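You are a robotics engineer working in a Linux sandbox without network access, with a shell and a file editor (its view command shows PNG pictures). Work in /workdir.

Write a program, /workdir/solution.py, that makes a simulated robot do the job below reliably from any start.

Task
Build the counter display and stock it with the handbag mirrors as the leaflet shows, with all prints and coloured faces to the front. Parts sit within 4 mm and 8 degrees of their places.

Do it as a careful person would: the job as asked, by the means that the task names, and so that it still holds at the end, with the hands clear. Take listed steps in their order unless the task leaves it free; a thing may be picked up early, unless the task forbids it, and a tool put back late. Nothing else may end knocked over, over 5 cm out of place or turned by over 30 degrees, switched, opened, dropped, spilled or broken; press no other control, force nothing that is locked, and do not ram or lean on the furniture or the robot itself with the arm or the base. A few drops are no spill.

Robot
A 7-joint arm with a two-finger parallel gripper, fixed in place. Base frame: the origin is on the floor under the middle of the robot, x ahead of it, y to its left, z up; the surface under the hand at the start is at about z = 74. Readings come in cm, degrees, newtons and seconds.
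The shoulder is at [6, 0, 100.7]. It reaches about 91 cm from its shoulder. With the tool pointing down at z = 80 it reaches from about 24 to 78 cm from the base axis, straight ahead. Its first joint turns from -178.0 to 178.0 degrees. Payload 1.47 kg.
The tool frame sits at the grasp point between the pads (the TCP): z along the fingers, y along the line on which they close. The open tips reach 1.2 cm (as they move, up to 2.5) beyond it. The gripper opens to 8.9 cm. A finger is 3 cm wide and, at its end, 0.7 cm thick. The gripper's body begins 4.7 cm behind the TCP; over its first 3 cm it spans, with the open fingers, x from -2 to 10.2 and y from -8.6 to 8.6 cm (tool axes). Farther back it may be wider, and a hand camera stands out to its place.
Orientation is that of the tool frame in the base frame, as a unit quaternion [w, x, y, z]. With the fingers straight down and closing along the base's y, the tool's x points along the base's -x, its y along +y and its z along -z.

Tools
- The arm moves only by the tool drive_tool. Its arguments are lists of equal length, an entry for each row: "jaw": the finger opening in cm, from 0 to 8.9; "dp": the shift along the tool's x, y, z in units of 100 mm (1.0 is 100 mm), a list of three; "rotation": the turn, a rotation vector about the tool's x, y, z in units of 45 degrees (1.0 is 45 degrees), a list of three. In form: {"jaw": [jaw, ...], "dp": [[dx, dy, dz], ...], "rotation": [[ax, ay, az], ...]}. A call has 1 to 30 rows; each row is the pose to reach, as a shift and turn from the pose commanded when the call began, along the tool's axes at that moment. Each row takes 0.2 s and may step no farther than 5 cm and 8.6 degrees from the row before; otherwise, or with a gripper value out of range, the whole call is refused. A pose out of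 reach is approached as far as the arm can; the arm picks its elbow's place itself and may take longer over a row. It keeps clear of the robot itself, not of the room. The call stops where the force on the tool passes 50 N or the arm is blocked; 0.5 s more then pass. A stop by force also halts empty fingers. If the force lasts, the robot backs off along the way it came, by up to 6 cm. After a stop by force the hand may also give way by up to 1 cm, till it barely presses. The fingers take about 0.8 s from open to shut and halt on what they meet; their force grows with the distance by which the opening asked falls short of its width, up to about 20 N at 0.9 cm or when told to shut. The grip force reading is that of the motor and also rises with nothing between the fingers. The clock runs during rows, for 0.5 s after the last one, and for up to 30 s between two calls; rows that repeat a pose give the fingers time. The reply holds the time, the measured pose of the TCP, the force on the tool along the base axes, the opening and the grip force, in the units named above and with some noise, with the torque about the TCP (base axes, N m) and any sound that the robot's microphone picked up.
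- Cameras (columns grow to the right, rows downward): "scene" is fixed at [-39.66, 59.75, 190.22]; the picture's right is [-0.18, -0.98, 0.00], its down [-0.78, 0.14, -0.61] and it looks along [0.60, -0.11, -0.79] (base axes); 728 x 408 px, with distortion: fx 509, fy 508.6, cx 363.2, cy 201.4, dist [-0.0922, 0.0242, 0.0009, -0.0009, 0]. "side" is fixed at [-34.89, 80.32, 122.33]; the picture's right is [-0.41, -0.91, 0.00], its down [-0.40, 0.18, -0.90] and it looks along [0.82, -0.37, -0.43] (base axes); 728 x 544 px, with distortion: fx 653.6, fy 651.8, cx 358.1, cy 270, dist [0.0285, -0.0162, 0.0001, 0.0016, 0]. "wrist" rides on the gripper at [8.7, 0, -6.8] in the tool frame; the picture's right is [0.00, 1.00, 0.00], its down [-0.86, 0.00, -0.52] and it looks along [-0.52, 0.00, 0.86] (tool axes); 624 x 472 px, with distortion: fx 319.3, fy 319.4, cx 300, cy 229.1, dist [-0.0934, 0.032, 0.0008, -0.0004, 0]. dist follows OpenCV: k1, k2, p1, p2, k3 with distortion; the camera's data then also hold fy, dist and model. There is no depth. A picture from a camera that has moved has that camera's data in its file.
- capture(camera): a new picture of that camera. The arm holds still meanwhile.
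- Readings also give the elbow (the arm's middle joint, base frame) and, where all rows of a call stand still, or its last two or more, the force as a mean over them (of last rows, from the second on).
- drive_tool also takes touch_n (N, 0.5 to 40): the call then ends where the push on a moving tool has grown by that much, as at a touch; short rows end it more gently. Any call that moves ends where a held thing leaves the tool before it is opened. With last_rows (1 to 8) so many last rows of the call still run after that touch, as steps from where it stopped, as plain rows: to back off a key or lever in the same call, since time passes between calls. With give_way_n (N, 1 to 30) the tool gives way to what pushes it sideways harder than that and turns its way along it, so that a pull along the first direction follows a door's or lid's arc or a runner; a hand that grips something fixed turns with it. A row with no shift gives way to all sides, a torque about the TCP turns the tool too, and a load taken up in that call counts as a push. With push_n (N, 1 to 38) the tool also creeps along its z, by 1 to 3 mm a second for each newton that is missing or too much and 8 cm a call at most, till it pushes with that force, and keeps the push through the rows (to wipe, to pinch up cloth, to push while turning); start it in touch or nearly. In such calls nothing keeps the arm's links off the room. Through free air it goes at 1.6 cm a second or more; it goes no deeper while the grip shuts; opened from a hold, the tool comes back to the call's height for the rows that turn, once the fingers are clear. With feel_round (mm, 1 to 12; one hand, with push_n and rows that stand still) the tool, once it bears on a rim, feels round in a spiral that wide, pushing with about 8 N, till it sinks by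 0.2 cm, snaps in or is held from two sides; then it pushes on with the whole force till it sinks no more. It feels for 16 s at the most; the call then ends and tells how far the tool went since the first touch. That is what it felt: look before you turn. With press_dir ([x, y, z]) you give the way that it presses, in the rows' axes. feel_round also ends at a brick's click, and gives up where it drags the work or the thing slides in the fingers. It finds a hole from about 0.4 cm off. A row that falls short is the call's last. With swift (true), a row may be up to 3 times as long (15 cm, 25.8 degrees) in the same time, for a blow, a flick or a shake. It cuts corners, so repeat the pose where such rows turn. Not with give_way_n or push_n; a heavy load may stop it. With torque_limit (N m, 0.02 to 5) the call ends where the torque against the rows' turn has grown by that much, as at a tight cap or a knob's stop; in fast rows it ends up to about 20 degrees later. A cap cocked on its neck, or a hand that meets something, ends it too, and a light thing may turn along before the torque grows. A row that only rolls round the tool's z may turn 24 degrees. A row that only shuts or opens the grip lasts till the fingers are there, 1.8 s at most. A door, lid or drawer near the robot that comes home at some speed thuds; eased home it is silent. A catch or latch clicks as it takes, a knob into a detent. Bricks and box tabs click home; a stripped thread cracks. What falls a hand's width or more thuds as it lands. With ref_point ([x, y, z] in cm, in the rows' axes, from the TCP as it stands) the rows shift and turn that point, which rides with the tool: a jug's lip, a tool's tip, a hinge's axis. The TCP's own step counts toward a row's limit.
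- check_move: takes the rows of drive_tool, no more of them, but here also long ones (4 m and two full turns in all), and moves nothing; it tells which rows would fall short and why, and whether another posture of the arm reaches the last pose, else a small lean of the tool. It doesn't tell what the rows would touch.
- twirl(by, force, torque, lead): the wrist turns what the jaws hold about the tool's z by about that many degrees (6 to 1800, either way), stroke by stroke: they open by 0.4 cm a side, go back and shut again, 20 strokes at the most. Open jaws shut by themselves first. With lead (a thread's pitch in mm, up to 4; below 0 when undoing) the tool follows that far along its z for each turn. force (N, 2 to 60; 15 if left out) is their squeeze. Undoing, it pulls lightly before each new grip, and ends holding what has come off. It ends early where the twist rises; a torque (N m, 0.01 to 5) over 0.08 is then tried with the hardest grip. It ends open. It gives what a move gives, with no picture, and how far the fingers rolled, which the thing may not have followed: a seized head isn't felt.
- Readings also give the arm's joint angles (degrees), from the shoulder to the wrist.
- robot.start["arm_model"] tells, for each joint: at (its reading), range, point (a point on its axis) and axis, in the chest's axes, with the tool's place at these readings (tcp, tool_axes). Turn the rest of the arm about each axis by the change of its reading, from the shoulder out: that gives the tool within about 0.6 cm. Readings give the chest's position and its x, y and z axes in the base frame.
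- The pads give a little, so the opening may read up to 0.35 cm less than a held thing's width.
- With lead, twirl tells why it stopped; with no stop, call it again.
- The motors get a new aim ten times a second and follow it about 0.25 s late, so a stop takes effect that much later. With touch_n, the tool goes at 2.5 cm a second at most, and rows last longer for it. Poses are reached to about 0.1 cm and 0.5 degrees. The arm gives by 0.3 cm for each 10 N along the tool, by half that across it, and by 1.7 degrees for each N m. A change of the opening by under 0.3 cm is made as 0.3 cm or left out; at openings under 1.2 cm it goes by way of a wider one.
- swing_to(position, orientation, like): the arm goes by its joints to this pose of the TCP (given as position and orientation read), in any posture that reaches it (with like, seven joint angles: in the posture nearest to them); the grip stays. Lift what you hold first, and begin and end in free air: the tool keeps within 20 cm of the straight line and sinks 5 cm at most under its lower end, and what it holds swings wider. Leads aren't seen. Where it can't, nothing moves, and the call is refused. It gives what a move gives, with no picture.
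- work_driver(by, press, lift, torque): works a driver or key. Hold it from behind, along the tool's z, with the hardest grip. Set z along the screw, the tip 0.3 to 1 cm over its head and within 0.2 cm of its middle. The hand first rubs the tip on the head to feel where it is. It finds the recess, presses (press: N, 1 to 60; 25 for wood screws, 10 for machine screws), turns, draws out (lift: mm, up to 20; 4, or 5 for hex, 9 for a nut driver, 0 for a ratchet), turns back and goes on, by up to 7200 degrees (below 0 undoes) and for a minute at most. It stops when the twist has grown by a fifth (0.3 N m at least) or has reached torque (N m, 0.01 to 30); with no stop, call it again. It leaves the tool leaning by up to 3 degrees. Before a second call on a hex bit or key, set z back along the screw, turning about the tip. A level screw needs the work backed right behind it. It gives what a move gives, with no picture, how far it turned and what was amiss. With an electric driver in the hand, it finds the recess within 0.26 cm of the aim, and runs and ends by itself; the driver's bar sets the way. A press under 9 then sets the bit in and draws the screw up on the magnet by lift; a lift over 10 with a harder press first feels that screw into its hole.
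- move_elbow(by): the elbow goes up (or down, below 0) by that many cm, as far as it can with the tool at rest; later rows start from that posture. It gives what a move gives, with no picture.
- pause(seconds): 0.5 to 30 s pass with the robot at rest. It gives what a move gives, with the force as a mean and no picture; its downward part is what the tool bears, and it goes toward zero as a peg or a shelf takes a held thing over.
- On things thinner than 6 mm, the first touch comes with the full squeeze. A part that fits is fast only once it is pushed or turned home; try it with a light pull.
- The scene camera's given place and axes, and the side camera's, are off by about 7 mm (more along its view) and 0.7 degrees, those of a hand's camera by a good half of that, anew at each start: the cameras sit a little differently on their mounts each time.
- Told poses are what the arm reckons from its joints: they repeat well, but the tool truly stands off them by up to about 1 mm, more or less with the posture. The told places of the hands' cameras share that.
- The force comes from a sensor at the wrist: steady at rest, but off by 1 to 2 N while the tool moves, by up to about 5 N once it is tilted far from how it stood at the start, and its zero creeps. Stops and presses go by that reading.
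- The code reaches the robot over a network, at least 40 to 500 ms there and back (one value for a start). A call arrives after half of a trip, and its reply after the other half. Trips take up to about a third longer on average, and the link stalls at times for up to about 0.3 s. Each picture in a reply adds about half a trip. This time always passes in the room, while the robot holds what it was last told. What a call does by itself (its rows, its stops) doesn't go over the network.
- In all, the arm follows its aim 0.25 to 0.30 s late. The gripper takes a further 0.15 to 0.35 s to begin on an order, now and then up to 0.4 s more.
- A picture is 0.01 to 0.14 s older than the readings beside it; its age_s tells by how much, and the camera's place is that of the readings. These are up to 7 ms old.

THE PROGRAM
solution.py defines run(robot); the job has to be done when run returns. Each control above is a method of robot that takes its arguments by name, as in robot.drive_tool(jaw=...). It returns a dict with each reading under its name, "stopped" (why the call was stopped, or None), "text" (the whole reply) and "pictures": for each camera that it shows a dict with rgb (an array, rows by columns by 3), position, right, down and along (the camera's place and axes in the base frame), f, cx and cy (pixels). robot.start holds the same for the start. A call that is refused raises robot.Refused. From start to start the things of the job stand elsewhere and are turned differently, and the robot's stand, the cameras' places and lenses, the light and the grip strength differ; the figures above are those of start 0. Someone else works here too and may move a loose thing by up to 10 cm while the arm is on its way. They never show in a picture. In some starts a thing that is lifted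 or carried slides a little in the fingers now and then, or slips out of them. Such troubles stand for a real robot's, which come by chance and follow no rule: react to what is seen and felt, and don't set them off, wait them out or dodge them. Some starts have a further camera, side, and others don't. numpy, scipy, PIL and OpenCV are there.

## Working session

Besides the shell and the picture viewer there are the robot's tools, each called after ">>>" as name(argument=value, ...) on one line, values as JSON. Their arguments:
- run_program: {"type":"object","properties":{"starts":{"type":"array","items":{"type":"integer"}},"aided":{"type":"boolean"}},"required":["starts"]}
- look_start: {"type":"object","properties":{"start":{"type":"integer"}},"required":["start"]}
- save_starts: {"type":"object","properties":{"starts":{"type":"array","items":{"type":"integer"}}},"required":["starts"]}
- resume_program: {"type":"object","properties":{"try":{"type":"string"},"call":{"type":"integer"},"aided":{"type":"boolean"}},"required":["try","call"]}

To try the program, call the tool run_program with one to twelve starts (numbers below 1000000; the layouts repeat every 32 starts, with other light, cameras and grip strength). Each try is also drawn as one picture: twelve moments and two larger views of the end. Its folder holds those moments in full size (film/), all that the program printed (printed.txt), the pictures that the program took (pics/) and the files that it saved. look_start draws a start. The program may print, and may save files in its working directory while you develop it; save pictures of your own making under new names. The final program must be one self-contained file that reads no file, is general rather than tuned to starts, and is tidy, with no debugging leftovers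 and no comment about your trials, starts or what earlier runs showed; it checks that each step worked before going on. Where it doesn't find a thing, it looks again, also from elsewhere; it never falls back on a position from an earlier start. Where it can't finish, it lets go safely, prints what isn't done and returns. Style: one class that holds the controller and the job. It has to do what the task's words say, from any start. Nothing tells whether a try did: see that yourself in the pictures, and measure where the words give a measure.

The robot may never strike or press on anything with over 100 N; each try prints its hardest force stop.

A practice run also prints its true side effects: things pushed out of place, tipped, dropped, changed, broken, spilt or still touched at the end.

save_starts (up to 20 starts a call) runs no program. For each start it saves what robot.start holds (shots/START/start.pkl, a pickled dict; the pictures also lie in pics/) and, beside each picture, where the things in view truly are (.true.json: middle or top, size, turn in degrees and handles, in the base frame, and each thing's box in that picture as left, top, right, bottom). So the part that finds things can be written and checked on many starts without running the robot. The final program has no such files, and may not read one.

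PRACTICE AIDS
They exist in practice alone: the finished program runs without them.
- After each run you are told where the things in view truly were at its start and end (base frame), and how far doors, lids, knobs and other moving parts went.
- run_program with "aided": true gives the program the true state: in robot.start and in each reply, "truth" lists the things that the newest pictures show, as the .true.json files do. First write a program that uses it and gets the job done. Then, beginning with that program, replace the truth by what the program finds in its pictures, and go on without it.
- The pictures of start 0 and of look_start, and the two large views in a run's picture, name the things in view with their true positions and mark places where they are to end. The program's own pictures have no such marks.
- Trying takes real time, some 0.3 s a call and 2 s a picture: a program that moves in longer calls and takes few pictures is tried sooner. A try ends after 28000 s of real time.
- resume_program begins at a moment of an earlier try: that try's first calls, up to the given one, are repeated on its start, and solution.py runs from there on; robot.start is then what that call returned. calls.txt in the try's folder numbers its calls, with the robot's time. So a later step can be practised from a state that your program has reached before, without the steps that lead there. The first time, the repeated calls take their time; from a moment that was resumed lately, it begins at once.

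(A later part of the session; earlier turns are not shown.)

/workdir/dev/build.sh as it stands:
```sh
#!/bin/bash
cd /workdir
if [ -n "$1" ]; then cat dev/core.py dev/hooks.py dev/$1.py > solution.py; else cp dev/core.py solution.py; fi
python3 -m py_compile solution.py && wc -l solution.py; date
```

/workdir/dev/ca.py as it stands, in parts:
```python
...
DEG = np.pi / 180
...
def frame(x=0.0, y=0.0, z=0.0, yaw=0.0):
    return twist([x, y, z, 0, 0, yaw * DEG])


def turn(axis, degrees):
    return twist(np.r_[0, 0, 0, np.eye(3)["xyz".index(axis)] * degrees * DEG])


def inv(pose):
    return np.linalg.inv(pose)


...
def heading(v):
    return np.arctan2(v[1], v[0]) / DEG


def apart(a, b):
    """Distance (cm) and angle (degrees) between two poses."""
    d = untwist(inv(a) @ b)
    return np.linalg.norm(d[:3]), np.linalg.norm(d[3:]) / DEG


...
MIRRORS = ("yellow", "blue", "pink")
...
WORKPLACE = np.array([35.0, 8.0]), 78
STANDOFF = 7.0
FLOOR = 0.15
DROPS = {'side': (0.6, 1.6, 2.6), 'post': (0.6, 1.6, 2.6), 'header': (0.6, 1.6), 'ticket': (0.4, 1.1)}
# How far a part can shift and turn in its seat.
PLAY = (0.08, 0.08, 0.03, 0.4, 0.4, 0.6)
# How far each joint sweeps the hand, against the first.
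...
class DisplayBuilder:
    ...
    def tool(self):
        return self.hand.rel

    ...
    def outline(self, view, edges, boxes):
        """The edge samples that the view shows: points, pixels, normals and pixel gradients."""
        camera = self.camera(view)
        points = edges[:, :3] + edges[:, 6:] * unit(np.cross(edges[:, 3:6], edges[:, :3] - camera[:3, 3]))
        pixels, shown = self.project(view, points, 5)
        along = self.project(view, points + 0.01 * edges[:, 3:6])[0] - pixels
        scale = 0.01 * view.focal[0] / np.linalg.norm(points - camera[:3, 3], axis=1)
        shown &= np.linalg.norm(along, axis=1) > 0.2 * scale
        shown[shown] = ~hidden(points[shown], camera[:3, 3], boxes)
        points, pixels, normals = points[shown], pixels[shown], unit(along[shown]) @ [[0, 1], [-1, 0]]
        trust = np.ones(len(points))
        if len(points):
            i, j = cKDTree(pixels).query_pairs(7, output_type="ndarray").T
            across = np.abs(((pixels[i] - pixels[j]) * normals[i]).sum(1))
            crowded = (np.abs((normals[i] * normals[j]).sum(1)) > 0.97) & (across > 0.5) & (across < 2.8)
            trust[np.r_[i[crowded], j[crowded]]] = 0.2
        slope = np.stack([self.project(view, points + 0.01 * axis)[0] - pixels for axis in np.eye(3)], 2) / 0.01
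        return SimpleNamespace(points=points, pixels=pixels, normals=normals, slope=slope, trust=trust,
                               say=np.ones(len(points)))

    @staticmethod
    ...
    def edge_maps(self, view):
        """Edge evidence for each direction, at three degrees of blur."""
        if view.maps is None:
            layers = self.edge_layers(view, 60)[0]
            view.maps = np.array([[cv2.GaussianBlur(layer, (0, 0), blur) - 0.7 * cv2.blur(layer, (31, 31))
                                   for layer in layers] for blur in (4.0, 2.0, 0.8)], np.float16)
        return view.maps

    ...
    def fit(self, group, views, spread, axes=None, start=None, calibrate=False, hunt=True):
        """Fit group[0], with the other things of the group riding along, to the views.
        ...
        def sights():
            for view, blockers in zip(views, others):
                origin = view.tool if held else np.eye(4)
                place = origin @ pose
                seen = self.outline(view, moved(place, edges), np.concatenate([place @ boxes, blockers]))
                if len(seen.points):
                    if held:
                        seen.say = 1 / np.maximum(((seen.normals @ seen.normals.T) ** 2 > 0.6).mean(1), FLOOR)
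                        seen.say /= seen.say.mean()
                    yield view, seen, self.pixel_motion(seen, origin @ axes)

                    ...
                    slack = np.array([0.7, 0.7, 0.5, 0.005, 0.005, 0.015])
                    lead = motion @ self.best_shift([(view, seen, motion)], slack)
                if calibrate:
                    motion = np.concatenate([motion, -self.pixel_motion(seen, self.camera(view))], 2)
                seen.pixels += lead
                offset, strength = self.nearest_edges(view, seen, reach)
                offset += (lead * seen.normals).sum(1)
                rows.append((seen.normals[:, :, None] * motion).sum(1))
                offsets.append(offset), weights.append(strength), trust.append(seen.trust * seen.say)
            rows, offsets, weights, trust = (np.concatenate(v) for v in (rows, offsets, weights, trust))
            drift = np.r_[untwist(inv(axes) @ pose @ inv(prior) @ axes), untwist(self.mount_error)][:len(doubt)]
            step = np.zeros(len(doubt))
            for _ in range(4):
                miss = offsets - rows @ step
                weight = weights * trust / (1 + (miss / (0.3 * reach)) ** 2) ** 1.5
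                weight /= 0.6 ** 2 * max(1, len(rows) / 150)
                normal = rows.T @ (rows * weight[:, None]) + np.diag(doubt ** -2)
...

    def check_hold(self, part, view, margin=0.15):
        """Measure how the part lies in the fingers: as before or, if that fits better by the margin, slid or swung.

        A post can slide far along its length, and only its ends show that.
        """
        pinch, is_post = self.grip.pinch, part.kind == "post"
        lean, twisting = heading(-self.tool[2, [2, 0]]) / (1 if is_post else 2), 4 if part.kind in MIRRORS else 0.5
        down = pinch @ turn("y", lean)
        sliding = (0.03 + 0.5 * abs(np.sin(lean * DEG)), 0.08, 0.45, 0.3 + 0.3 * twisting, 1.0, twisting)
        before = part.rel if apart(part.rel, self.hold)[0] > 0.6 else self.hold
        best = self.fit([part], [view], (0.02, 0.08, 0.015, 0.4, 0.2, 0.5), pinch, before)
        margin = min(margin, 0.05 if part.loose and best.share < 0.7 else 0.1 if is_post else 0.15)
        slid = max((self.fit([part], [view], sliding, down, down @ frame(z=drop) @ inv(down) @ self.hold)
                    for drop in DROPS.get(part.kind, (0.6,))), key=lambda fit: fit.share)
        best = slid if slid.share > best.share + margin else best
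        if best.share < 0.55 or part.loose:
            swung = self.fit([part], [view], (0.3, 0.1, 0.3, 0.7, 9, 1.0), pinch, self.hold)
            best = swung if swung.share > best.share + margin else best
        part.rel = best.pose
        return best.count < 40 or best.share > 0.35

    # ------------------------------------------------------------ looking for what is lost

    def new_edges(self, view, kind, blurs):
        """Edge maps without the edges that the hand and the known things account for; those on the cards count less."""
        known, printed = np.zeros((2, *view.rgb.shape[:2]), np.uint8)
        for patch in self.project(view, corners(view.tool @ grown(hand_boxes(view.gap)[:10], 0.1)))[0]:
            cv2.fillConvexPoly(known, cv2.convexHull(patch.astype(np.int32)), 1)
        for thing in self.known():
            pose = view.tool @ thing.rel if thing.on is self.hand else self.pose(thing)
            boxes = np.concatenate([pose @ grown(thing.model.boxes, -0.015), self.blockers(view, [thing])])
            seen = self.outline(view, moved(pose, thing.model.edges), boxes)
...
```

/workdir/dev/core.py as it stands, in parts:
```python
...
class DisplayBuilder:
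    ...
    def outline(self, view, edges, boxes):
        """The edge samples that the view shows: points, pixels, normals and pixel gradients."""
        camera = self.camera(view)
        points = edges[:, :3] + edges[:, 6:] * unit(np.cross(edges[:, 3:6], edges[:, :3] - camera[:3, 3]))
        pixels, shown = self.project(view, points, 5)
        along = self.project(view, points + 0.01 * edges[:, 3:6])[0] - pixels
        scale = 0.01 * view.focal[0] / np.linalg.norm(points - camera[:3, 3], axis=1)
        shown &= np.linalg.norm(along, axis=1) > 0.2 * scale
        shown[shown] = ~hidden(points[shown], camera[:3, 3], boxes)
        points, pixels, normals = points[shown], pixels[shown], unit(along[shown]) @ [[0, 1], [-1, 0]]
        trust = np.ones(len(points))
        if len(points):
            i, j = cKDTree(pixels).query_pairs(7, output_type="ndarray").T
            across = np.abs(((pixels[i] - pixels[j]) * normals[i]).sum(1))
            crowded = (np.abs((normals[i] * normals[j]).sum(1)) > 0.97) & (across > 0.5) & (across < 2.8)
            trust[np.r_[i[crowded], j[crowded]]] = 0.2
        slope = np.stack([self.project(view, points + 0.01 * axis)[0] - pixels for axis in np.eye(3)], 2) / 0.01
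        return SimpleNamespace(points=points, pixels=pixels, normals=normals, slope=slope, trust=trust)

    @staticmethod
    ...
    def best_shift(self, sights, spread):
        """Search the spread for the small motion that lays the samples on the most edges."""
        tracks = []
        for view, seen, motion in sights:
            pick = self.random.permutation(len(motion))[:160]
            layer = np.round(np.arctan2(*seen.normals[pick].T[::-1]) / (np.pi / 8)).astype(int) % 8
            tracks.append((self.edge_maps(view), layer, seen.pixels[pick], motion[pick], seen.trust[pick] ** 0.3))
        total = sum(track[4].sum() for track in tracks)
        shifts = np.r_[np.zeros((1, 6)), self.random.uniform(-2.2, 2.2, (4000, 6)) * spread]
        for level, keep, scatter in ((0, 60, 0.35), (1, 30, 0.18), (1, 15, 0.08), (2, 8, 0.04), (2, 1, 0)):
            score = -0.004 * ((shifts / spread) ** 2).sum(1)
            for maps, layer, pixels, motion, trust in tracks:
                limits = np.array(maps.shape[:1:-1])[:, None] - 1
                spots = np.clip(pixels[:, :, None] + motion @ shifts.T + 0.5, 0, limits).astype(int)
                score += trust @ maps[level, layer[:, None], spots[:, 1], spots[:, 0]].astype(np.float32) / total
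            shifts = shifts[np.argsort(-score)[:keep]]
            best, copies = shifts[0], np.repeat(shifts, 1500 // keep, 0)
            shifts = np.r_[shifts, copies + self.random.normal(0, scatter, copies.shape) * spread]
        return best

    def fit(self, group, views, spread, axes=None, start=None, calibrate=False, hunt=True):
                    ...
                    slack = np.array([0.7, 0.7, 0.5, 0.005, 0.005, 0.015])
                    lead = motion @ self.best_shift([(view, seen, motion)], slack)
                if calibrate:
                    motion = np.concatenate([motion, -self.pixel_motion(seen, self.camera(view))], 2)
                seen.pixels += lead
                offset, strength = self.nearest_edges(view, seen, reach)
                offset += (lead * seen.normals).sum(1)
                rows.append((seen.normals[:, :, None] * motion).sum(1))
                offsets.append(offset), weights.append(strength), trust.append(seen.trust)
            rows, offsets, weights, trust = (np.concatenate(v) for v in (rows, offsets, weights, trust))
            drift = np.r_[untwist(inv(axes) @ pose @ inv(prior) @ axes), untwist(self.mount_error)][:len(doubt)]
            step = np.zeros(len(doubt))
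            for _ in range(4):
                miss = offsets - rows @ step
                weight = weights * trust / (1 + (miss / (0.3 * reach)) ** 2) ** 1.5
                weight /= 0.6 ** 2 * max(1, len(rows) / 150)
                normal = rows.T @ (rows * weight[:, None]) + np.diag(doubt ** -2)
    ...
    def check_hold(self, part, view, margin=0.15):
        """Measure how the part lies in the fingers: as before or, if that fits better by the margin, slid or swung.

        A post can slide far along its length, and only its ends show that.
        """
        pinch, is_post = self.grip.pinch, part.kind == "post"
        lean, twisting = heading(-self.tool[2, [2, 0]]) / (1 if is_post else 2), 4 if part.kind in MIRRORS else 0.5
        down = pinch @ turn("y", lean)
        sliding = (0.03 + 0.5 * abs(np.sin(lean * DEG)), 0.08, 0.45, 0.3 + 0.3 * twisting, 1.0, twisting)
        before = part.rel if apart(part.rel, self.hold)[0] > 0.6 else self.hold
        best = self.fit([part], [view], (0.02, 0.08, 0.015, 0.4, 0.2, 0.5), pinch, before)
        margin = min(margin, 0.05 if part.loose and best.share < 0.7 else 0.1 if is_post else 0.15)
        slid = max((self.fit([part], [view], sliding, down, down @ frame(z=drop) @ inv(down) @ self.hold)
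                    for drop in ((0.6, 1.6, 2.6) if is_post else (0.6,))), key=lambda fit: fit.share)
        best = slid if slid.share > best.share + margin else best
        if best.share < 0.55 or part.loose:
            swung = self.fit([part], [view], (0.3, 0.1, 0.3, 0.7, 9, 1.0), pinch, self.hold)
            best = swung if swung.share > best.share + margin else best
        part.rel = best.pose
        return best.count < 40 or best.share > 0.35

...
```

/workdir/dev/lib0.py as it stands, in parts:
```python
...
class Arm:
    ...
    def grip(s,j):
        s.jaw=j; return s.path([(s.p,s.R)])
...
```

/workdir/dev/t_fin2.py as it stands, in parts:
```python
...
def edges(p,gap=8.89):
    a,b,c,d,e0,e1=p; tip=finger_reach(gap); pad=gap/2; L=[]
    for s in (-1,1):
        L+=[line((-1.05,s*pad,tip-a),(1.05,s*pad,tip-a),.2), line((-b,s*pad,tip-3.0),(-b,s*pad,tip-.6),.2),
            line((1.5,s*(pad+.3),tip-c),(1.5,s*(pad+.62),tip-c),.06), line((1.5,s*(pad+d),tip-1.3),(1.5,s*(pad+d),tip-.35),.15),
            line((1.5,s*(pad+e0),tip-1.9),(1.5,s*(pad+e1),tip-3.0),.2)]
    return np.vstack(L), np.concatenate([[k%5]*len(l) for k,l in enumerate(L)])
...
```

```bash
cd /workdir/dev; python3 - <<'E'
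s=open('core.py').read()
def rep(a,b):
    global s
    assert s.count(a)==1,(a,s.count(a)); s=s.replace(a,b)
rep("""        return SimpleNamespace(points=points, pixels=pixels, normals=normals, slope=slope, trust=trust)
""","""        return SimpleNamespace(points=points, pixels=pixels, normals=normals, slope=slope, trust=trust,
                               say=np.ones(len(points)))
""")
rep("""            tracks.append((self.edge_maps(view), layer, seen.pixels[pick], motion[pick], seen.trust[pick] ** 0.3))
""","""            trust = seen.trust ** 0.3 * seen.say
            tracks.append((self.edge_maps(view), layer, seen.pixels[pick], motion[pick], trust[pick]))
""")
rep("""                if len(seen.points):
                    yield view""","""                if len(seen.points):
                    if held and thing.kind in EDGE_ON:
                        rarity = 1 / np.maximum(((seen.normals @ seen.normals.T) ** 2 > 0.6).mean(1), 0.15)
                        seen.say = rarity / rarity.mean()
                    yield view""")
rep("trust.append(seen.trust)","trust.append(seen.trust * seen.say)")
rep("for drop in ((0.6, 1.6, 2.6) if is_post else (0.6,))), key=lambda fit: fit.share)","for drop in SLIDES.get(part.kind, [0.6])), key=lambda fit: fit.share)")
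rep("STANDOFF = 7.0\n","""STANDOFF = 7.0
# The slides in the fingers that are looked for, and the parts that show one only by their few cross edges.
SLIDES = {"side": (0.6, 1.6, 2.6), "post": (0.6, 1.6, 2.6), "header": (0.6, 1.6), "ticket": (0.4, 1.1)}
EDGE_ON = ("side", "ticket")
""")
rep('''        """Measure how the part lies in the fingers: as before or, if that fits better by the margin, slid or swung.

        A post can slide far along its length, and only its ends show that.
        """
''','''        """Measure how the part lies in the fingers: as before or, if that fits better by the margin, slid or swung."""
''')
rep("""            swung = self.fit([part], [view], (0.3, 0.1, 0.3, 0.7, 9, 1.0), pinch, self.hold)
""","""            wide = product((0, 1.5), (0, -18, 18, -36, 36)) if best.share < 0.45 and part.kind == "side" else [(0, 0)]
            starts = [down @ frame(z=drop) @ turn("y", angle) @ inv(down) @ self.hold for drop, angle in wide]
            swung = max((self.fit([part], [view], (0.3, 0.1, 0.3, 0.7, 9, 1.0), pinch, start) for start in starts),
                        key=lambda fit: fit.share)
""")
open('core.py','w').write(s)
E
cp core.py ca.py; export OMP_NUM_THREADS=1 OPENBLAS_NUM_THREADS=1; python3 t_sl2.py ca "042 020 022 024 025 032 033" "side ticket header" | cut -c1-150; awk 'length>120' core.py
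```

```text
042_275 84 15 side [0.  2.9 5.2] c 0 tilt 0 0.2,-0.3,-10° 0.2,-0.2,-6° 0.3,-0.3,-6° 0.2,-0.3,-7°
042_275 144 3 header [0.  0.  4.2] c 0.0 tilt 20 -0.0,-0.3,-2° -0.1,-0.4,2° -0.1,-0.4,2°
020_7 64 3 header [0.  0.  4.2] c 0.0 tilt 0 0.1,-0.0,-0° 0.0,0.1,-0° -0.1,-0.3,-0°
024_200 137 3 header [0.  0.  4.2] c 0.0 tilt 0 -0.0,-0.2,-0° 0.1,-0.2,-0° 0.0,-0.4,-1°
024_203 181 7 header [0.  0.  4.2] c 0.0 tilt 0 0.1,-0.3,-1° 0.0,-0.3,-1° 0.0,-0.3,-0° -0.0,-0.4,-3°
025_206 25 3 side [0.  3.7 6.2] c 3 tilt 0 0.0,-0.1,0° 0.0,-0.7,3° 0.1,-0.7,-5°
032_210 93 3 header [0.  0.  4.2] c 0.0 tilt 20 -0.1,-0.4,-1° -0.3,0.0,-0° -0.1,-0.4,-1°
032_211 63 3 header [0.  0.  4.2] c 0.0 tilt 20 0.1,-0.4,-1° -0.0,-0.4,-0° 0.0,-0.4,-0°
032_213 15 6 side [0.  3.7 6.2] c 3 tilt 0 -0.2,-0.0,-1° -0.0,0.5,3° -0.1,0.4,3° -0.0,-0.5,2°
032_213 214 14 header [0.  0.  4.2] c 0.0 tilt 10 0.2,0.0,-0° 0.2,0.0,1° 0.1,0.0,1° 0.1,-0.4,-0°
header n 53 bad 6 7 median 0.152 p80 0.283
side n 85 bad 3 3 median 0.092 p80 0.169
ticket n 50 bad 0 0 median 0.094 p80 0.155
```

```bash
cd /workdir; dev/build.sh exp11
```

```text
1979 solution.py
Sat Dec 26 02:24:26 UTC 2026
```

>>> run_program(starts=[258,260,269,275,280,283], aided=true)

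```text
start 258: the program ran to its end; ended at 832 s after 399 calls; force stops 0; side effects: none; picture: runs/043_start258/film.png
truly, at the start (base frame, cm): display base middle [42.9, 32.9, 75.0], turned 54.0 degrees; stepped side middle [31.2, 58.5, 80.4], turned -78.0 degrees; sign post middle [29.1, 63.6, 84.3], turned 102.0 degrees; stepped side middle [32.3, 53.6, 80.4], turned -78.0 degrees; sign post middle [33.1, 67.8, 84.3], turned 102.0 degrees; slotted step middle [63.6, -4.9, 74.9], turned -35.0 degrees; slotted step middle [49.1, 15.7, 74.9], turned 50.0 degrees; slotted step middle [67.2, 3.8, 74.9], turned -48.0 degrees; header sign middle [81.4, 24.5, 76.7], turned 131.0 degrees; price ticket middle [70.9, 13.5, 76.5], turned -49.0 degrees; handbag mirror middle [6.3, 47.2, 77.6], turned -39.0 degrees; handbag mirror middle [9.0, 50.5, 77.6], turned -39.0 degrees; handbag mirror middle [11.6, 53.7, 77.6], turned -39.0 degrees; handbag mirror middle [14.8, 45.7, 77.6], turned -39.0 degrees; handbag mirror middle [17.4, 48.9, 77.6], turned -39.0 degrees; handbag mirror middle [12.1, 42.5, 77.6], turned -39.0 degrees
truly, at the end (base frame, cm): display base middle [42.9, 32.9, 75.0], turned 54.0 degrees; stepped side middle [49.5, 41.9, 80.1], turned 54.0 degrees; sign post middle [31.4, 30.7, 84.5], turned 24.0 degrees; stepped side middle [36.3, 23.9, 80.1], turned 54.0 degrees; sign post middle [41.5, 44.4, 84.4], turned -96.0 degrees; slotted step middle [43.0, 32.8, 82.0], turned 54.0 degrees; slotted step middle [46.3, 30.4, 79.0], turned -126.0 degrees; slotted step middle [39.6, 35.3, 85.0], turned 54.0 degrees; header sign middle [36.5, 37.6, 93.9], turned 54.0 degrees; price ticket middle [49.5, 27.9, 76.8], turned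 54.0 degrees; handbag mirror middle [42.3, 24.9, 81.7], turned 54.0 degrees; handbag mirror middle [9.0, 50.5, 77.6], turned -39.0 degrees; handbag mirror middle [35.7, 29.9, 87.7], turned 54.0 degrees; handbag mirror middle [14.8, 45.7, 77.6], turned -39.0 degrees; handbag mirror middle [17.4, 48.9, 77.6], turned -39.0 degrees; handbag mirror middle [39.7, 35.3, 87.7], turned 53.0 degrees
The display is built and stocked.
! t 831.3 views 98

start 260: the program ran to its end; ended at 1214 s after 560 calls; force stops 0; side effects: none; picture: runs/043_start260/film.png
truly, at the start (base frame, cm): display base middle [44.0, 29.6, 75.0], turned -49.0 degrees; stepped side middle [29.9, 59.6, 80.4], turned -35.0 degrees; sign post middle [24.8, 61.9, 84.3], turned 145.0 degrees; stepped side middle [34.1, 56.7, 80.4], turned -35.0 degrees; sign post middle [24.9, 67.6, 84.3], turned 145.0 degrees; slotted step middle [49.5, 2.9, 74.9], turned -44.0 degrees; slotted step middle [65.6, -3.1, 74.9], turned -40.0 degrees; slotted step middle [66.2, 9.0, 74.9], turned -45.0 degrees; header sign middle [77.8, 26.8, 76.7], turned -53.0 degrees; price ticket middle [70.0, 14.8, 76.5], turned -45.0 degrees; handbag mirror middle [7.4, 44.8, 77.6], turned -43.0 degrees; handbag mirror middle [10.3, 47.9, 77.6], turned -43.0 degrees; handbag mirror middle [13.2, 51.0, 77.6], turned -43.0 degrees; handbag mirror middle [15.8, 42.8, 77.6], turned -43.0 degrees; handbag mirror middle [18.7, 45.8, 77.6], turned -43.0 degrees; handbag mirror middle [12.9, 39.7, 77.6], turned -43.0 degrees
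truly, at the end (base frame, cm): display base middle [44.0, 29.6, 75.0], turned -49.0 degrees; stepped side middle [51.4, 21.1, 80.1], turned -49.0 degrees; sign post middle [44.4, 41.2, 84.4], turned -7.0 degrees; stepped side middle [36.7, 38.0, 80.1], turned -49.0 degrees; sign post middle [55.5, 28.3, 84.4], turned 33.0 degrees; slotted step middle [44.1, 29.5, 82.0], turned -49.0 degrees; slotted step middle [40.8, 26.8, 79.0], turned -49.0 degrees; slotted step middle [47.3, 32.3, 85.0], turned 131.0 degrees; header sign middle [50.0, 34.8, 93.9], turned -49.0 degrees; price ticket middle [37.8, 24.2, 76.8], turned -49.0 degrees; handbag mirror middle [7.4, 44.8, 77.6], turned 137.0 degrees; handbag mirror middle [10.3, 47.9, 77.6], turned -43.0 degrees; handbag mirror middle [42.9, 37.3, 87.7], turned -49.0 degrees; handbag mirror middle [15.8, 42.8, 77.6], turned -43.0 degrees; handbag mirror middle [18.7, 45.8, 77.6], turned -43.0 degrees; handbag mirror middle [47.4, 32.3, 87.7], turned -49.0 degrees
The display is built and stocked.
! t 1213.7 views 138

start 269: the program ran to its end; ended at 818 s after 406 calls; force stops 0; side effects: none; picture: runs/043_start269/film.png
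truly, at the start (base frame, cm): display base middle [52.8, -11.0, 75.0], turned -6.0 degrees; stepped side middle [61.4, 14.9, 80.4], turned -94.0 degrees; sign post middle [60.8, 20.4, 84.3], turned 86.0 degrees; stepped side middle [61.0, 9.9, 80.4], turned -94.0 degrees; sign post middle [65.8, 23.3, 84.3], turned 86.0 degrees; slotted step middle [31.1, -36.5, 74.9], turned 94.0 degrees; slotted step middle [38.3, -48.7, 74.9], turned -86.0 degrees; slotted step middle [46.1, -39.6, 74.9], turned -86.0 degrees; header sign middle [67.8, -41.2, 76.7], turned -106.0 degrees; price ticket middle [54.5, -44.2, 76.5], turned -86.0 degrees; handbag mirror middle [31.2, 23.4, 77.6], turned -84.0 degrees; handbag mirror middle [35.3, 23.8, 77.6], turned -84.0 degrees; handbag mirror middle [39.5, 24.3, 77.6], turned -84.0 degrees; handbag mirror middle [36.2, 16.4, 77.6], turned -84.0 degrees; handbag mirror middle [40.3, 16.8, 77.6], turned -84.0 degrees; handbag mirror middle [32.0, 15.9, 77.6], turned -84.0 degrees
truly, at the end (base frame, cm): display base middle [52.8, -11.0, 75.0], turned -6.0 degrees; stepped side middle [64.0, -12.3, 80.1], turned -6.0 degrees; sign post middle [45.2, -2.2, 84.4], turned 54.0 degrees; stepped side middle [41.7, -9.9, 80.1], turned -6.0 degrees; sign post middle [62.1, -4.0, 84.4], turned -6.0 degrees; slotted step middle [53.3, -7.0, 85.0], turned 174.0 degrees; slotted step middle [52.4, -15.3, 79.0], turned -6.0 degrees; slotted step middle [52.9, -11.1, 82.0], turned 174.0 degrees; header sign middle [53.7, -3.1, 93.9], turned -6.0 degrees; price ticket middle [52.0, -19.2, 76.8], turned -6.0 degrees; handbag mirror middle [53.4, -7.0, 87.7], turned -6.0 degrees; handbag mirror middle [35.3, 23.8, 77.6], turned -84.0 degrees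; handbag mirror middle [46.7, -6.3, 87.7], turned -6.0 degrees; handbag mirror middle [36.2, 16.4, 77.6], turned -84.0 degrees; handbag mirror middle [40.3, 16.8, 77.6], turned -84.0 degrees; handbag mirror middle [45.8, -14.5, 81.7], turned -6.0 degrees
The display is built and stocked.
! t 818.0 views 99

start 275: the program ran to its end; ended at 620 s after 366 calls; force stops 0; side effects: none; picture: runs/043_start275/film.png
truly, at the start (base frame, cm): display base middle [43.2, 37.8, 75.0], turned -37.0 degrees; stepped side middle [32.1, 62.5, 80.4], turned -54.0 degrees; sign post middle [28.0, 66.4, 84.3], turned 126.0 degrees; stepped side middle [35.0, 58.5, 80.4], turned -54.0 degrees; sign post middle [30.0, 71.8, 84.3], turned 126.0 degrees; slotted step middle [47.9, 11.5, 74.9], turned 135.0 degrees; slotted step middle [63.0, 9.3, 74.9], turned -45.0 degrees; slotted step middle [66.0, 14.8, 74.9], turned -45.0 degrees; header sign middle [73.1, 32.5, 76.7], turned 145.0 degrees; price ticket middle [67.2, 21.9, 76.5], turned -47.0 degrees; handbag mirror middle [7.1, 57.1, 77.6], turned -58.0 degrees; handbag mirror middle [10.7, 59.4, 77.6], turned -58.0 degrees; handbag mirror middle [14.2, 61.6, 77.6], turned -58.0 degrees; handbag mirror middle [14.7, 53.0, 77.6], turned -58.0 degrees; handbag mirror middle [18.2, 55.3, 77.6], turned -58.0 degrees; handbag mirror middle [11.1, 50.8, 77.6], turned -58.0 degrees
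truly, at the end (base frame, cm): display base middle [43.2, 37.8, 75.0], turned -37.0 degrees; stepped side middle [52.0, 31.0, 80.1], turned -38.0 degrees; sign post middle [41.2, 49.3, 84.5], turned -67.0 degrees; stepped side middle [34.2, 44.6, 80.1], turned -37.0 degrees; sign post middle [54.7, 38.9, 84.5], turned 143.0 degrees; slotted step middle [40.5, 34.5, 79.0], turned -37.0 degrees; slotted step middle [43.0, 37.8, 82.0], turned -37.0 degrees; slotted step middle [45.7, 41.1, 85.0], turned -37.0 degrees; header sign middle [48.0, 44.1, 93.9], turned -38.0 degrees; price ticket middle [38.1, 31.3, 76.8], turned -37.0 degrees; handbag mirror middle [45.7, 41.1, 87.7], turned -37.0 degrees; handbag mirror middle [10.7, 59.4, 77.6], turned -58.0 degrees; handbag mirror middle [40.4, 45.1, 87.7], turned -38.0 degrees; handbag mirror middle [14.7, 53.0, 77.6], turned -58.0 degrees; handbag mirror middle [18.2, 55.3, 77.6], turned -58.0 degrees; handbag mirror middle [35.2, 38.6, 81.7], turned -37.0 degrees
The display is built and stocked.
! t 620.2 views 89

start 280: the program ran to its end; ended at 703 s after 423 calls; force stops 0; side effects: none; picture: runs/043_start280/film.png
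truly, at the start (base frame, cm): display base middle [43.5, 44.7, 75.0], turned 55.0 degrees; stepped side middle [33.4, 67.3, 80.4], turned -49.0 degrees; sign post middle [29.0, 70.8, 84.3], turned 131.0 degrees; stepped side middle [36.6, 63.5, 80.4], turned -49.0 degrees; sign post middle [30.6, 76.4, 84.3], turned 131.0 degrees; slotted step middle [45.0, 12.0, 74.9], turned -34.0 degrees; slotted step middle [57.1, 12.1, 74.9], turned -48.0 degrees; slotted step middle [63.1, 19.8, 74.9], turned -46.0 degrees; header sign middle [69.4, 32.2, 77.2], turned -30.0 degrees; price ticket middle [67.1, 28.1, 76.5], turned -30.0 degrees; handbag mirror middle [5.9, 61.2, 77.6], turned -45.0 degrees; handbag mirror middle [8.9, 64.2, 77.6], turned -45.0 degrees; handbag mirror middle [11.9, 67.2, 77.6], turned -45.0 degrees; handbag mirror middle [14.2, 58.9, 77.6], turned -45.0 degrees; handbag mirror middle [17.2, 61.9, 77.6], turned -45.0 degrees; handbag mirror middle [11.2, 55.9, 77.6], turned -45.0 degrees
truly, at the end (base frame, cm): display base middle [43.5, 44.7, 75.0], turned 55.0 degrees; stepped side middle [50.0, 53.9, 80.1], turned 55.0 degrees; sign post middle [32.1, 42.3, 84.4], turned 25.0 degrees; stepped side middle [37.2, 35.6, 80.1], turned 55.0 degrees; sign post middle [41.9, 56.3, 84.4], turned 46.0 degrees; slotted step middle [47.1, 42.4, 79.0], turned 55.0 degrees; slotted step middle [43.6, 44.7, 82.0], turned 55.0 degrees; slotted step middle [40.3, 47.2, 85.0], turned 55.0 degrees; header sign middle [37.1, 49.3, 93.9], turned 55.0 degrees; price ticket middle [50.3, 40.1, 76.8], turned 55.0 degrees; handbag mirror middle [40.3, 47.2, 87.7], turned 55.0 degrees; handbag mirror middle [8.9, 64.2, 77.6], turned -45.0 degrees; handbag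 mirror middle [11.9, 67.2, 77.6], turned -45.0 degrees; handbag mirror middle [14.2, 58.9, 77.6], turned -45.0 degrees; handbag mirror middle [36.5, 41.7, 87.7], turned 55.0 degrees; handbag mirror middle [43.3, 37.0, 81.7], turned 55.0 degrees
The display is built and stocked.
! t 703.3 views 104

start 283: the program ran to its end; ended at 602 s after 362 calls; force stops 0; side effects: none; picture: runs/043_start283/film.png
truly, at the start (base frame, cm): display base middle [58.4, 6.6, 75.0], turned 87.0 degrees; stepped side middle [57.2, 37.2, 80.4], turned -110.0 degrees; sign post middle [58.2, 42.7, 84.3], turned 70.0 degrees; stepped side middle [55.4, 32.6, 80.4], turned -110.0 degrees; sign post middle [63.8, 44.1, 84.3], turned 70.0 degrees; slotted step middle [32.9, -28.2, 74.9], turned -93.0 degrees; slotted step middle [39.1, -25.5, 74.9], turned -90.0 degrees; slotted step middle [46.2, -27.0, 74.9], turned -85.0 degrees; header sign middle [68.6, -19.7, 76.7], turned -87.0 degrees; price ticket middle [54.9, -23.7, 76.5], turned -82.0 degrees; handbag mirror middle [34.0, 40.7, 77.6], turned -89.0 degrees; handbag mirror middle [38.2, 40.7, 77.6], turned -89.0 degrees; handbag mirror middle [42.4, 40.8, 77.6], turned -89.0 degrees; handbag mirror middle [38.3, 33.2, 77.6], turned -89.0 degrees; handbag mirror middle [42.5, 33.3, 77.6], turned -89.0 degrees; handbag mirror middle [34.1, 33.2, 77.6], turned -89.0 degrees
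truly, at the end (base frame, cm): display base middle [58.4, 6.6, 75.0], turned 87.0 degrees; stepped side middle [58.9, 17.8, 80.1], turned 87.0 degrees; sign post middle [49.8, -1.4, 84.4], turned 27.0 degrees; stepped side middle [57.7, -4.6, 80.1], turned 87.0 degrees; sign post middle [50.8, 15.6, 84.5], turned 57.0 degrees; slotted step middle [58.2, 6.6, 82.0], turned 87.0 degrees; slotted step middle [54.1, 6.8, 85.0], turned 87.0 degrees; slotted step middle [62.5, 6.4, 79.0], turned -93.0 degrees; header sign middle [50.3, 7.1, 93.9], turned 87.0 degrees; price ticket middle [66.5, 6.2, 76.8], turned 87.0 degrees; handbag mirror middle [54.1, 6.8, 87.7], turned 87.0 degrees; handbag mirror middle [38.2, 40.7, 77.6], turned -89.0 degrees; handbag mirror middle [53.7, 0.1, 87.7], turned 87.0 degrees; handbag mirror middle [38.3, 33.2, 77.6], turned -89.0 degrees; handbag mirror middle [42.5, 33.3, 77.6], turned -89.0 degrees; handbag mirror middle [62.1, -0.3, 81.7], turned 87.0 degrees
The display is built and stocked.
! t 602.1 views 89
```

```bash
cd /workdir; python3 dev/st.py 43 | cut -c1-230 | head -80
```

```text
## 043_start258
   lefsid >seat c1 w0.8g0 [10 tries]
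## 043_start260
   lefsid >seat c1 w0.8g0 <side slipped out of fingers.> F(v19 0.84 0.1 0:0) >seat c1 w0.8g0
   botste >seat c1 w3.6g0 <step slipped out of fingers.> F(v43 0.84 0.1 0:0) >seat c1 w3.6g0
   lefpos >seat c0 w1.4g0 <post slipped out of fingers.> F(v72 0.93 0.2 101:102) >seat c10 w1.4g5
   yeltop >seat c1 w3.4g0 <yellow slipped out of fingers.> F(v112 0.78 0.2 90:89) >slot 8 c14 w3.4g2 >seat c1 w3.4g0
## 043_start269
   pritic >seat c3 w0.4g0 <ticket slipped out of fingers.> F(v61 0.85 0.1 11:11) >seat c3 w0.4g1
## 043_start275
## 043_start280
   rigsid >seat c3 w0.8g2 [4 tries]
   botste >seat c1 w3.6g0 <step slipped out of fingers.> F(v35 0.90 0.1 1:1) >seat c0 w3.6g0
## 043_start283
```

```bash
cd /workdir; sed -n 36,110p runs/043_start258/log.txt | grep -v "fit base\|reply" | cut -c1-170 | head -60
```

```text
   fit side+0 v[14] share 0.78 n 113 d [0.0, 0.05, -0.03, -0.14, -0.04, -0.18] 0.0s
  SLIDE side 2.46
     shut 0.8 27.5 [-0.15 -0.16  0.05]
     TRUTH v15 stepped side off(tool axes) [0.98 0.05 2.26] dz -2.46 tilt 0 vs 1 yaw -0 gap 0.8
   fit side*+0 v[15] share 0.31 n 91 d [0.01, 0.07, 0.0, 0.26, -0.14, -0.1] 0.2s
   fit side*+0 v[15] share 0.43 n 97 d [-0.08, -0.01, 0.84, -0.0, 0.64, 0.03] 0.0s
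   fit side*+0 v[15] share 0.59 n 99 d [0.16, -0.0, 1.0, -0.1, 1.07, -0.02] 0.0s
   fit side*+0 v[15] share 0.64 n 99 d [0.24, 0.0, 0.0, -0.1, -0.7, -0.07] 0.1s
     TRUTH v16 stepped side off(tool axes) [ 0.33 -0.07 -0.28] dz 0.16 tilt 2 vs 0 yaw 0 gap 0.8
   fit side*+0 v[16] share 0.51 n 96 d [0.01, -0.03, -0.0, -0.04, 0.11, 0.01] 0.0s
   fit side*+0 v[16] share 0.37 n 99 d [-0.07, -0.0, 0.88, 0.1, -0.87, -0.03] 0.0s
   fit side*+0 v[16] share 0.43 n 94 d [-0.03, -0.04, 0.54, 0.07, 2.23, 0.26] 0.0s
   fit side*+0 v[16] share 0.50 n 97 d [0.24, -0.02, -0.0, 0.0, 0.32, 0.02] 0.0s
   fit side*+0 v[16] share 0.33 n 94 d [0.65, -0.07, 0.3, -0.13, -11.2, 0.4] 0.0s
     glide 0.5 {'touch_n': 8} err [-0.01, 0.01, 0.01, 0.07, 0.03, -0.04] F [-0.1  0.1 -0.5]
     TRUTH v17 stepped side off(tool axes) [ 0.28 -0.02 -0.24] dz 0.13 tilt 1 vs 0 yaw 0 gap 0.8
   fit side*+0 v[17] share 0.53 n 96 d [0.0, -0.0, -0.0, -0.06, 0.01, 0.01] 0.0s
   fit side*+0 v[17] share 0.43 n 94 d [-0.08, -0.03, 1.43, 0.18, -0.52, 0.12] 0.0s
   fit side*+0 v[17] share 0.51 n 97 d [0.24, -0.03, 0.99, -0.15, 0.16, -0.02] 0.0s
   fit side*+0 v[17] share 0.51 n 97 d [0.24, -0.03, -0.0, -0.15, 0.18, -0.02] 0.0s
   fit side*+0 v[17] share 0.42 n 99 d [0.65, -0.01, 0.48, 0.19, -11.21, -0.0] 0.1s
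     glide 0.5 {'touch_n': 8} err [-0.04, -0.04, 0.0, 0.07, 0.03, -0.04] F [-0.1  0.1 -0.4]
     glide 0.1 {'touch_n': 5} err [-0.0, 0.08, 1.5, 0.02, -0.07, -0.15] F [-0.4  0.   0.4]
     TRUTH v18 stepped side off(tool axes) [ 0.29  0.06 -0.32] dz 0.21 tilt 1 vs 0 yaw -0 gap 0.8
   fit side*+0 v[18] share 0.56 n 96 d [0.0, 0.01, -0.0, -0.01, 0.02, 0.02] 0.0s
   fit side*+0 v[18] share 0.38 n 94 d [0.01, -0.03, 1.1, 0.04, -0.68, 0.11] 0.0s
   fit side*+0 v[18] share 0.54 n 97 d [0.24, -0.02, 1.0, -0.05, 0.28, -0.0] 0.0s
   fit side*+0 v[18] share 0.54 n 97 d [0.24, -0.02, -0.0, -0.04, 0.31, 0.03] 0.0s
     glide 0.5 {'touch_n': 8} err [-0.05, 0.04, 0.04, 0.09, -0.08, -0.22] F [ 0.   0.  -0.5]
     glide 0.1 {'touch_n': 5} err [-0.01, 0.09, 1.49, -0.06, -0.15, -0.21] F [-0.1  0.2  0.7]
     TRUTH v19 stepped side off(tool axes) [ 0.31 -0.02 -0.33] dz 0.21 tilt 1 vs 0 yaw -0 gap 0.8
   fit side*+0 v[19] share 0.55 n 96 d [-0.0, -0.01, -0.0, -0.05, -0.01, 0.02] 0.1s
   fit side*+0 v[19] share 0.38 n 94 d [0.13, -0.03, 1.04, 0.01, 0.18, 0.22] 0.0s
   fit side*+0 v[19] share 0.53 n 97 d [0.24, -0.03, 1.0, -0.12, 0.4, 0.04] 0.0s
   fit side*+0 v[19] share 0.53 n 97 d [0.23, -0.03, -0.0, -0.13, 0.42, 0.03] 0.0s
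     glide 0.5 {'touch_n': 8} err [0.01, 0.08, 0.01, 0.08, -0.03, -0.28] F [-0.2  0.  -0.4]
     glide 0.1 {'touch_n': 5} err [0.01, 0.11, 1.47, -0.07, -0.1, -0.27] F [-0.2  0.1  0.5]
     TRUTH v20 stepped side off(tool axes) [ 0.31 -0.   -0.3 ] dz 0.18 tilt 1 vs 0 yaw 0 gap 0.8
   fit side*+0 v[20] share 0.57 n 96 d [0.0, -0.0, -0.0, 0.06, 0.0, -0.01] 0.0s
   fit side*+0 v[20] share 0.39 n 94 d [0.13, -0.02, 1.04, -0.17, 0.03, 0.02] 0.0s
   fit side*+0 v[20] share 0.55 n 97 d [0.23, -0.03, 1.0, -0.03, 0.49, 0.04] 0.0s
   fit side*+0 v[20] share 0.55 n 97 d [0.22, -0.03, 0.0, -0.03, 0.53, 0.04] 0.0s
     glide 0.5 {'touch_n': 8} err [0.03, 0.05, -0.05, 0.05, 0.01, 0.1] F [-0.2  0.1 -0.5]
     glide 0.1 {'touch_n': 5} err [0.03, 0.07, 1.47, 0.02, -0.09, 0.1] F [-0.2 -0.2  0.7]
     TRUTH v21 stepped side off(tool axes) [ 0.23 -0.   -0.26] dz 0.17 tilt 1 vs 0 yaw 0 gap 0.8
   fit side*+0 v[21] share 0.56 n 96 d [0.0, -0.0, -0.0, -0.03, -0.01, 0.04] 0.0s
   fit side*+0 v[21] share 0.40 n 94 d [0.07, -0.04, 1.07, -0.04, -0.24, 0.26] 0.0s
   fit side*+0 v[21] share 0.53 n 97 d [0.24, -0.03, 0.99, -0.09, 0.29, 0.06] 0.0s
   fit side*+0 v[21] share 0.56 n 97 d [0.28, -0.04, -0.01, -0.12, -0.55, 0.05] 0.0s
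     glide 0.5 {'touch_n': 8} err [-0.03, 0.01, -0.01, 0.12, 0.04, 0.07] F [-0.3  0.  -0.4]
     glide 0.1 {'touch_n': 5} err [0.01, 0.09, 1.45, 0.08, -0.07, 0.06] F [-0.3 -0.2  0.8]
     TRUTH v22 stepped side off(tool axes) [ 0.22 -0.01 -0.26] dz 0.17 tilt 2 vs 0 yaw 0 gap 0.8
   fit side*+0 v[22] share 0.54 n 96 d [-0.0, 0.01, -0.0, -0.06, 0.05, -0.0] 0.0s
   fit side*+0 v[22] share 0.36 n 93 d [0.13, -0.02, 1.04, -0.02, 0.14, 0.25] 0.0s
   fit side*+0 v[22] share 0.45 n 97 d [-0.18, -0.03, 0.62, 0.04, 1.26, 0.1] 0.0s
   fit side*+0 v[22] share 0.53 n 97 d [0.23, -0.03, -0.0, -0.16, 0.48, 0.1] 0.0s
   fit side*+0 v[22] share 0.41 n 98 d [0.67, 0.01, 0.45, 0.17, -11.99, -0.08] 0.0s
     glide 0.5 {'touch_n': 8} err [0.05, 0.09, -0.02, 0.14, 0.1, 0.03] F [-0.2 -0.1 -0.3]
     glide 0.1 {'touch_n': 5} err [-0.01, 0.04, 1.47, 0.03, 0.13, 0.05] F [-0.4 -0.4  0.6]
     TRUTH v23 stepped side off(tool axes) [ 0.3  -0.02 -0.33] dz 0.21 tilt 2 vs 0 yaw 0 gap 0.8
```

```bash
cd /workdir/dev; python3 - <<'E'
s=open('core.py').read()
i=s.index("    def check_hold("); j=s.index("    # ------------------------------------------------------------ looking for what is lost")
new='''    def check_hold(self, part, view, margin=0.15):
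        """Measure how the part lies in the fingers: as before or, if that fits better by the margin, slid or swung."""
        pinch, is_post = self.grip.pinch, part.kind == "post"
        lean, twisting = heading(-self.tool[2, [2, 0]]) / (1 if is_post else 2), 4 if part.kind in MIRRORS else 0.5
        down = pinch @ turn("y", lean)

        def slid(drop):
            aside = 0.03 + (0.5 if is_post else 0.8 * drop) * abs(np.sin(lean * DEG))
            spread = (aside, 0.08, 0.45, 0.3 + 0.3 * twisting, 1.0, twisting)
            return self.fit([part], [view], spread, down, down @ frame(z=drop) @ inv(down) @ self.hold)

        def swung(drop, angle):
            start = down @ frame(z=drop) @ turn("y", angle) @ inv(down) @ self.hold
            return self.fit([part], [view], (0.3, 0.1, 0.3, 0.7, 9, 1.0), pinch, start)

        def challenged(fit, rivals):
            rival = max(rivals, key=lambda f: f.share)
            return rival if rival.share > fit.share + margin else fit

        before = part.rel if apart(part.rel, self.hold)[0] > 0.6 else self.hold
        best = self.fit([part], [view], (0.02, 0.08, 0.015, 0.4, 0.2, 0.5), pinch, before)
        margin = min(margin, 0.05 if part.loose and best.share < 0.7 else 0.1 if is_post else 0.15)
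        best = challenged(best, map(slid, SLIDES.get(part.kind, [0.6])))
        if best.share < 0.45 and part.kind == "side":
            best = challenged(best, (swung(drop, angle) for drop in (0, 1.5) for angle in range(-36, 37, 18)))
        elif best.share < 0.55 or part.loose:
            best = challenged(best, [swung(0, 0)])
        part.rel = best.pose
        return best.count < 40 or best.share > 0.35

'''
open('core.py','w').write(s[:i]+new+s[j:])
E
cp core.py ca.py; export OMP_NUM_THREADS=1 OPENBLAS_NUM_THREADS=1; python3 t_sl2.py ca "043 042 025 032 033" "side ticket header" | cut -c1-150; awk 'length>120' core.py
```

```text
043_275 63 3 header [0.  0.  4.2] c 0.0 tilt 20 -0.0,-0.5,-2° -0.2,-0.4,2° -0.2,-0.5,2°
042_275 84 15 side [0.  2.9 5.2] c 0 tilt 0 0.2,-0.3,-10° 0.2,-0.2,-6° 0.3,-0.3,-6° 0.2,-0.3,-7°
042_275 144 3 header [0.  0.  4.2] c 0.0 tilt 20 -0.0,-0.3,-2° -0.1,-0.4,2° -0.1,-0.4,2°
025_206 25 3 side [0.  3.7 6.2] c 3 tilt 0 0.0,-0.1,0° 0.0,-0.7,3° 0.1,-0.7,-5°
032_211 63 3 header [0.  0.  4.2] c 0.0 tilt 20 0.1,-0.4,-1° -0.0,-0.4,-0° 0.0,-0.4,-0°
032_213 15 6 side [0.  3.7 6.2] c 3 tilt 0 -0.2,-0.0,-1° -0.0,0.5,3° -0.1,0.4,3° -0.0,-0.5,2°
032_213 214 14 header [0.  0.  4.2] c 0.0 tilt 10 0.2,0.0,-0° 0.2,0.0,1° 0.1,0.0,1° 0.1,-0.3,0°
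header n 46 bad 3 4 median 0.155 p80 0.246
side n 67 bad 3 3 median 0.097 p80 0.175
ticket n 35 bad 0 0 median 0.096 p80 0.149
```

```bash
cd /workdir; cp dev/core.py dev/core_044.py; dev/build.sh exp8
```

```text
1959 solution.py
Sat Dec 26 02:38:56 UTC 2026
```

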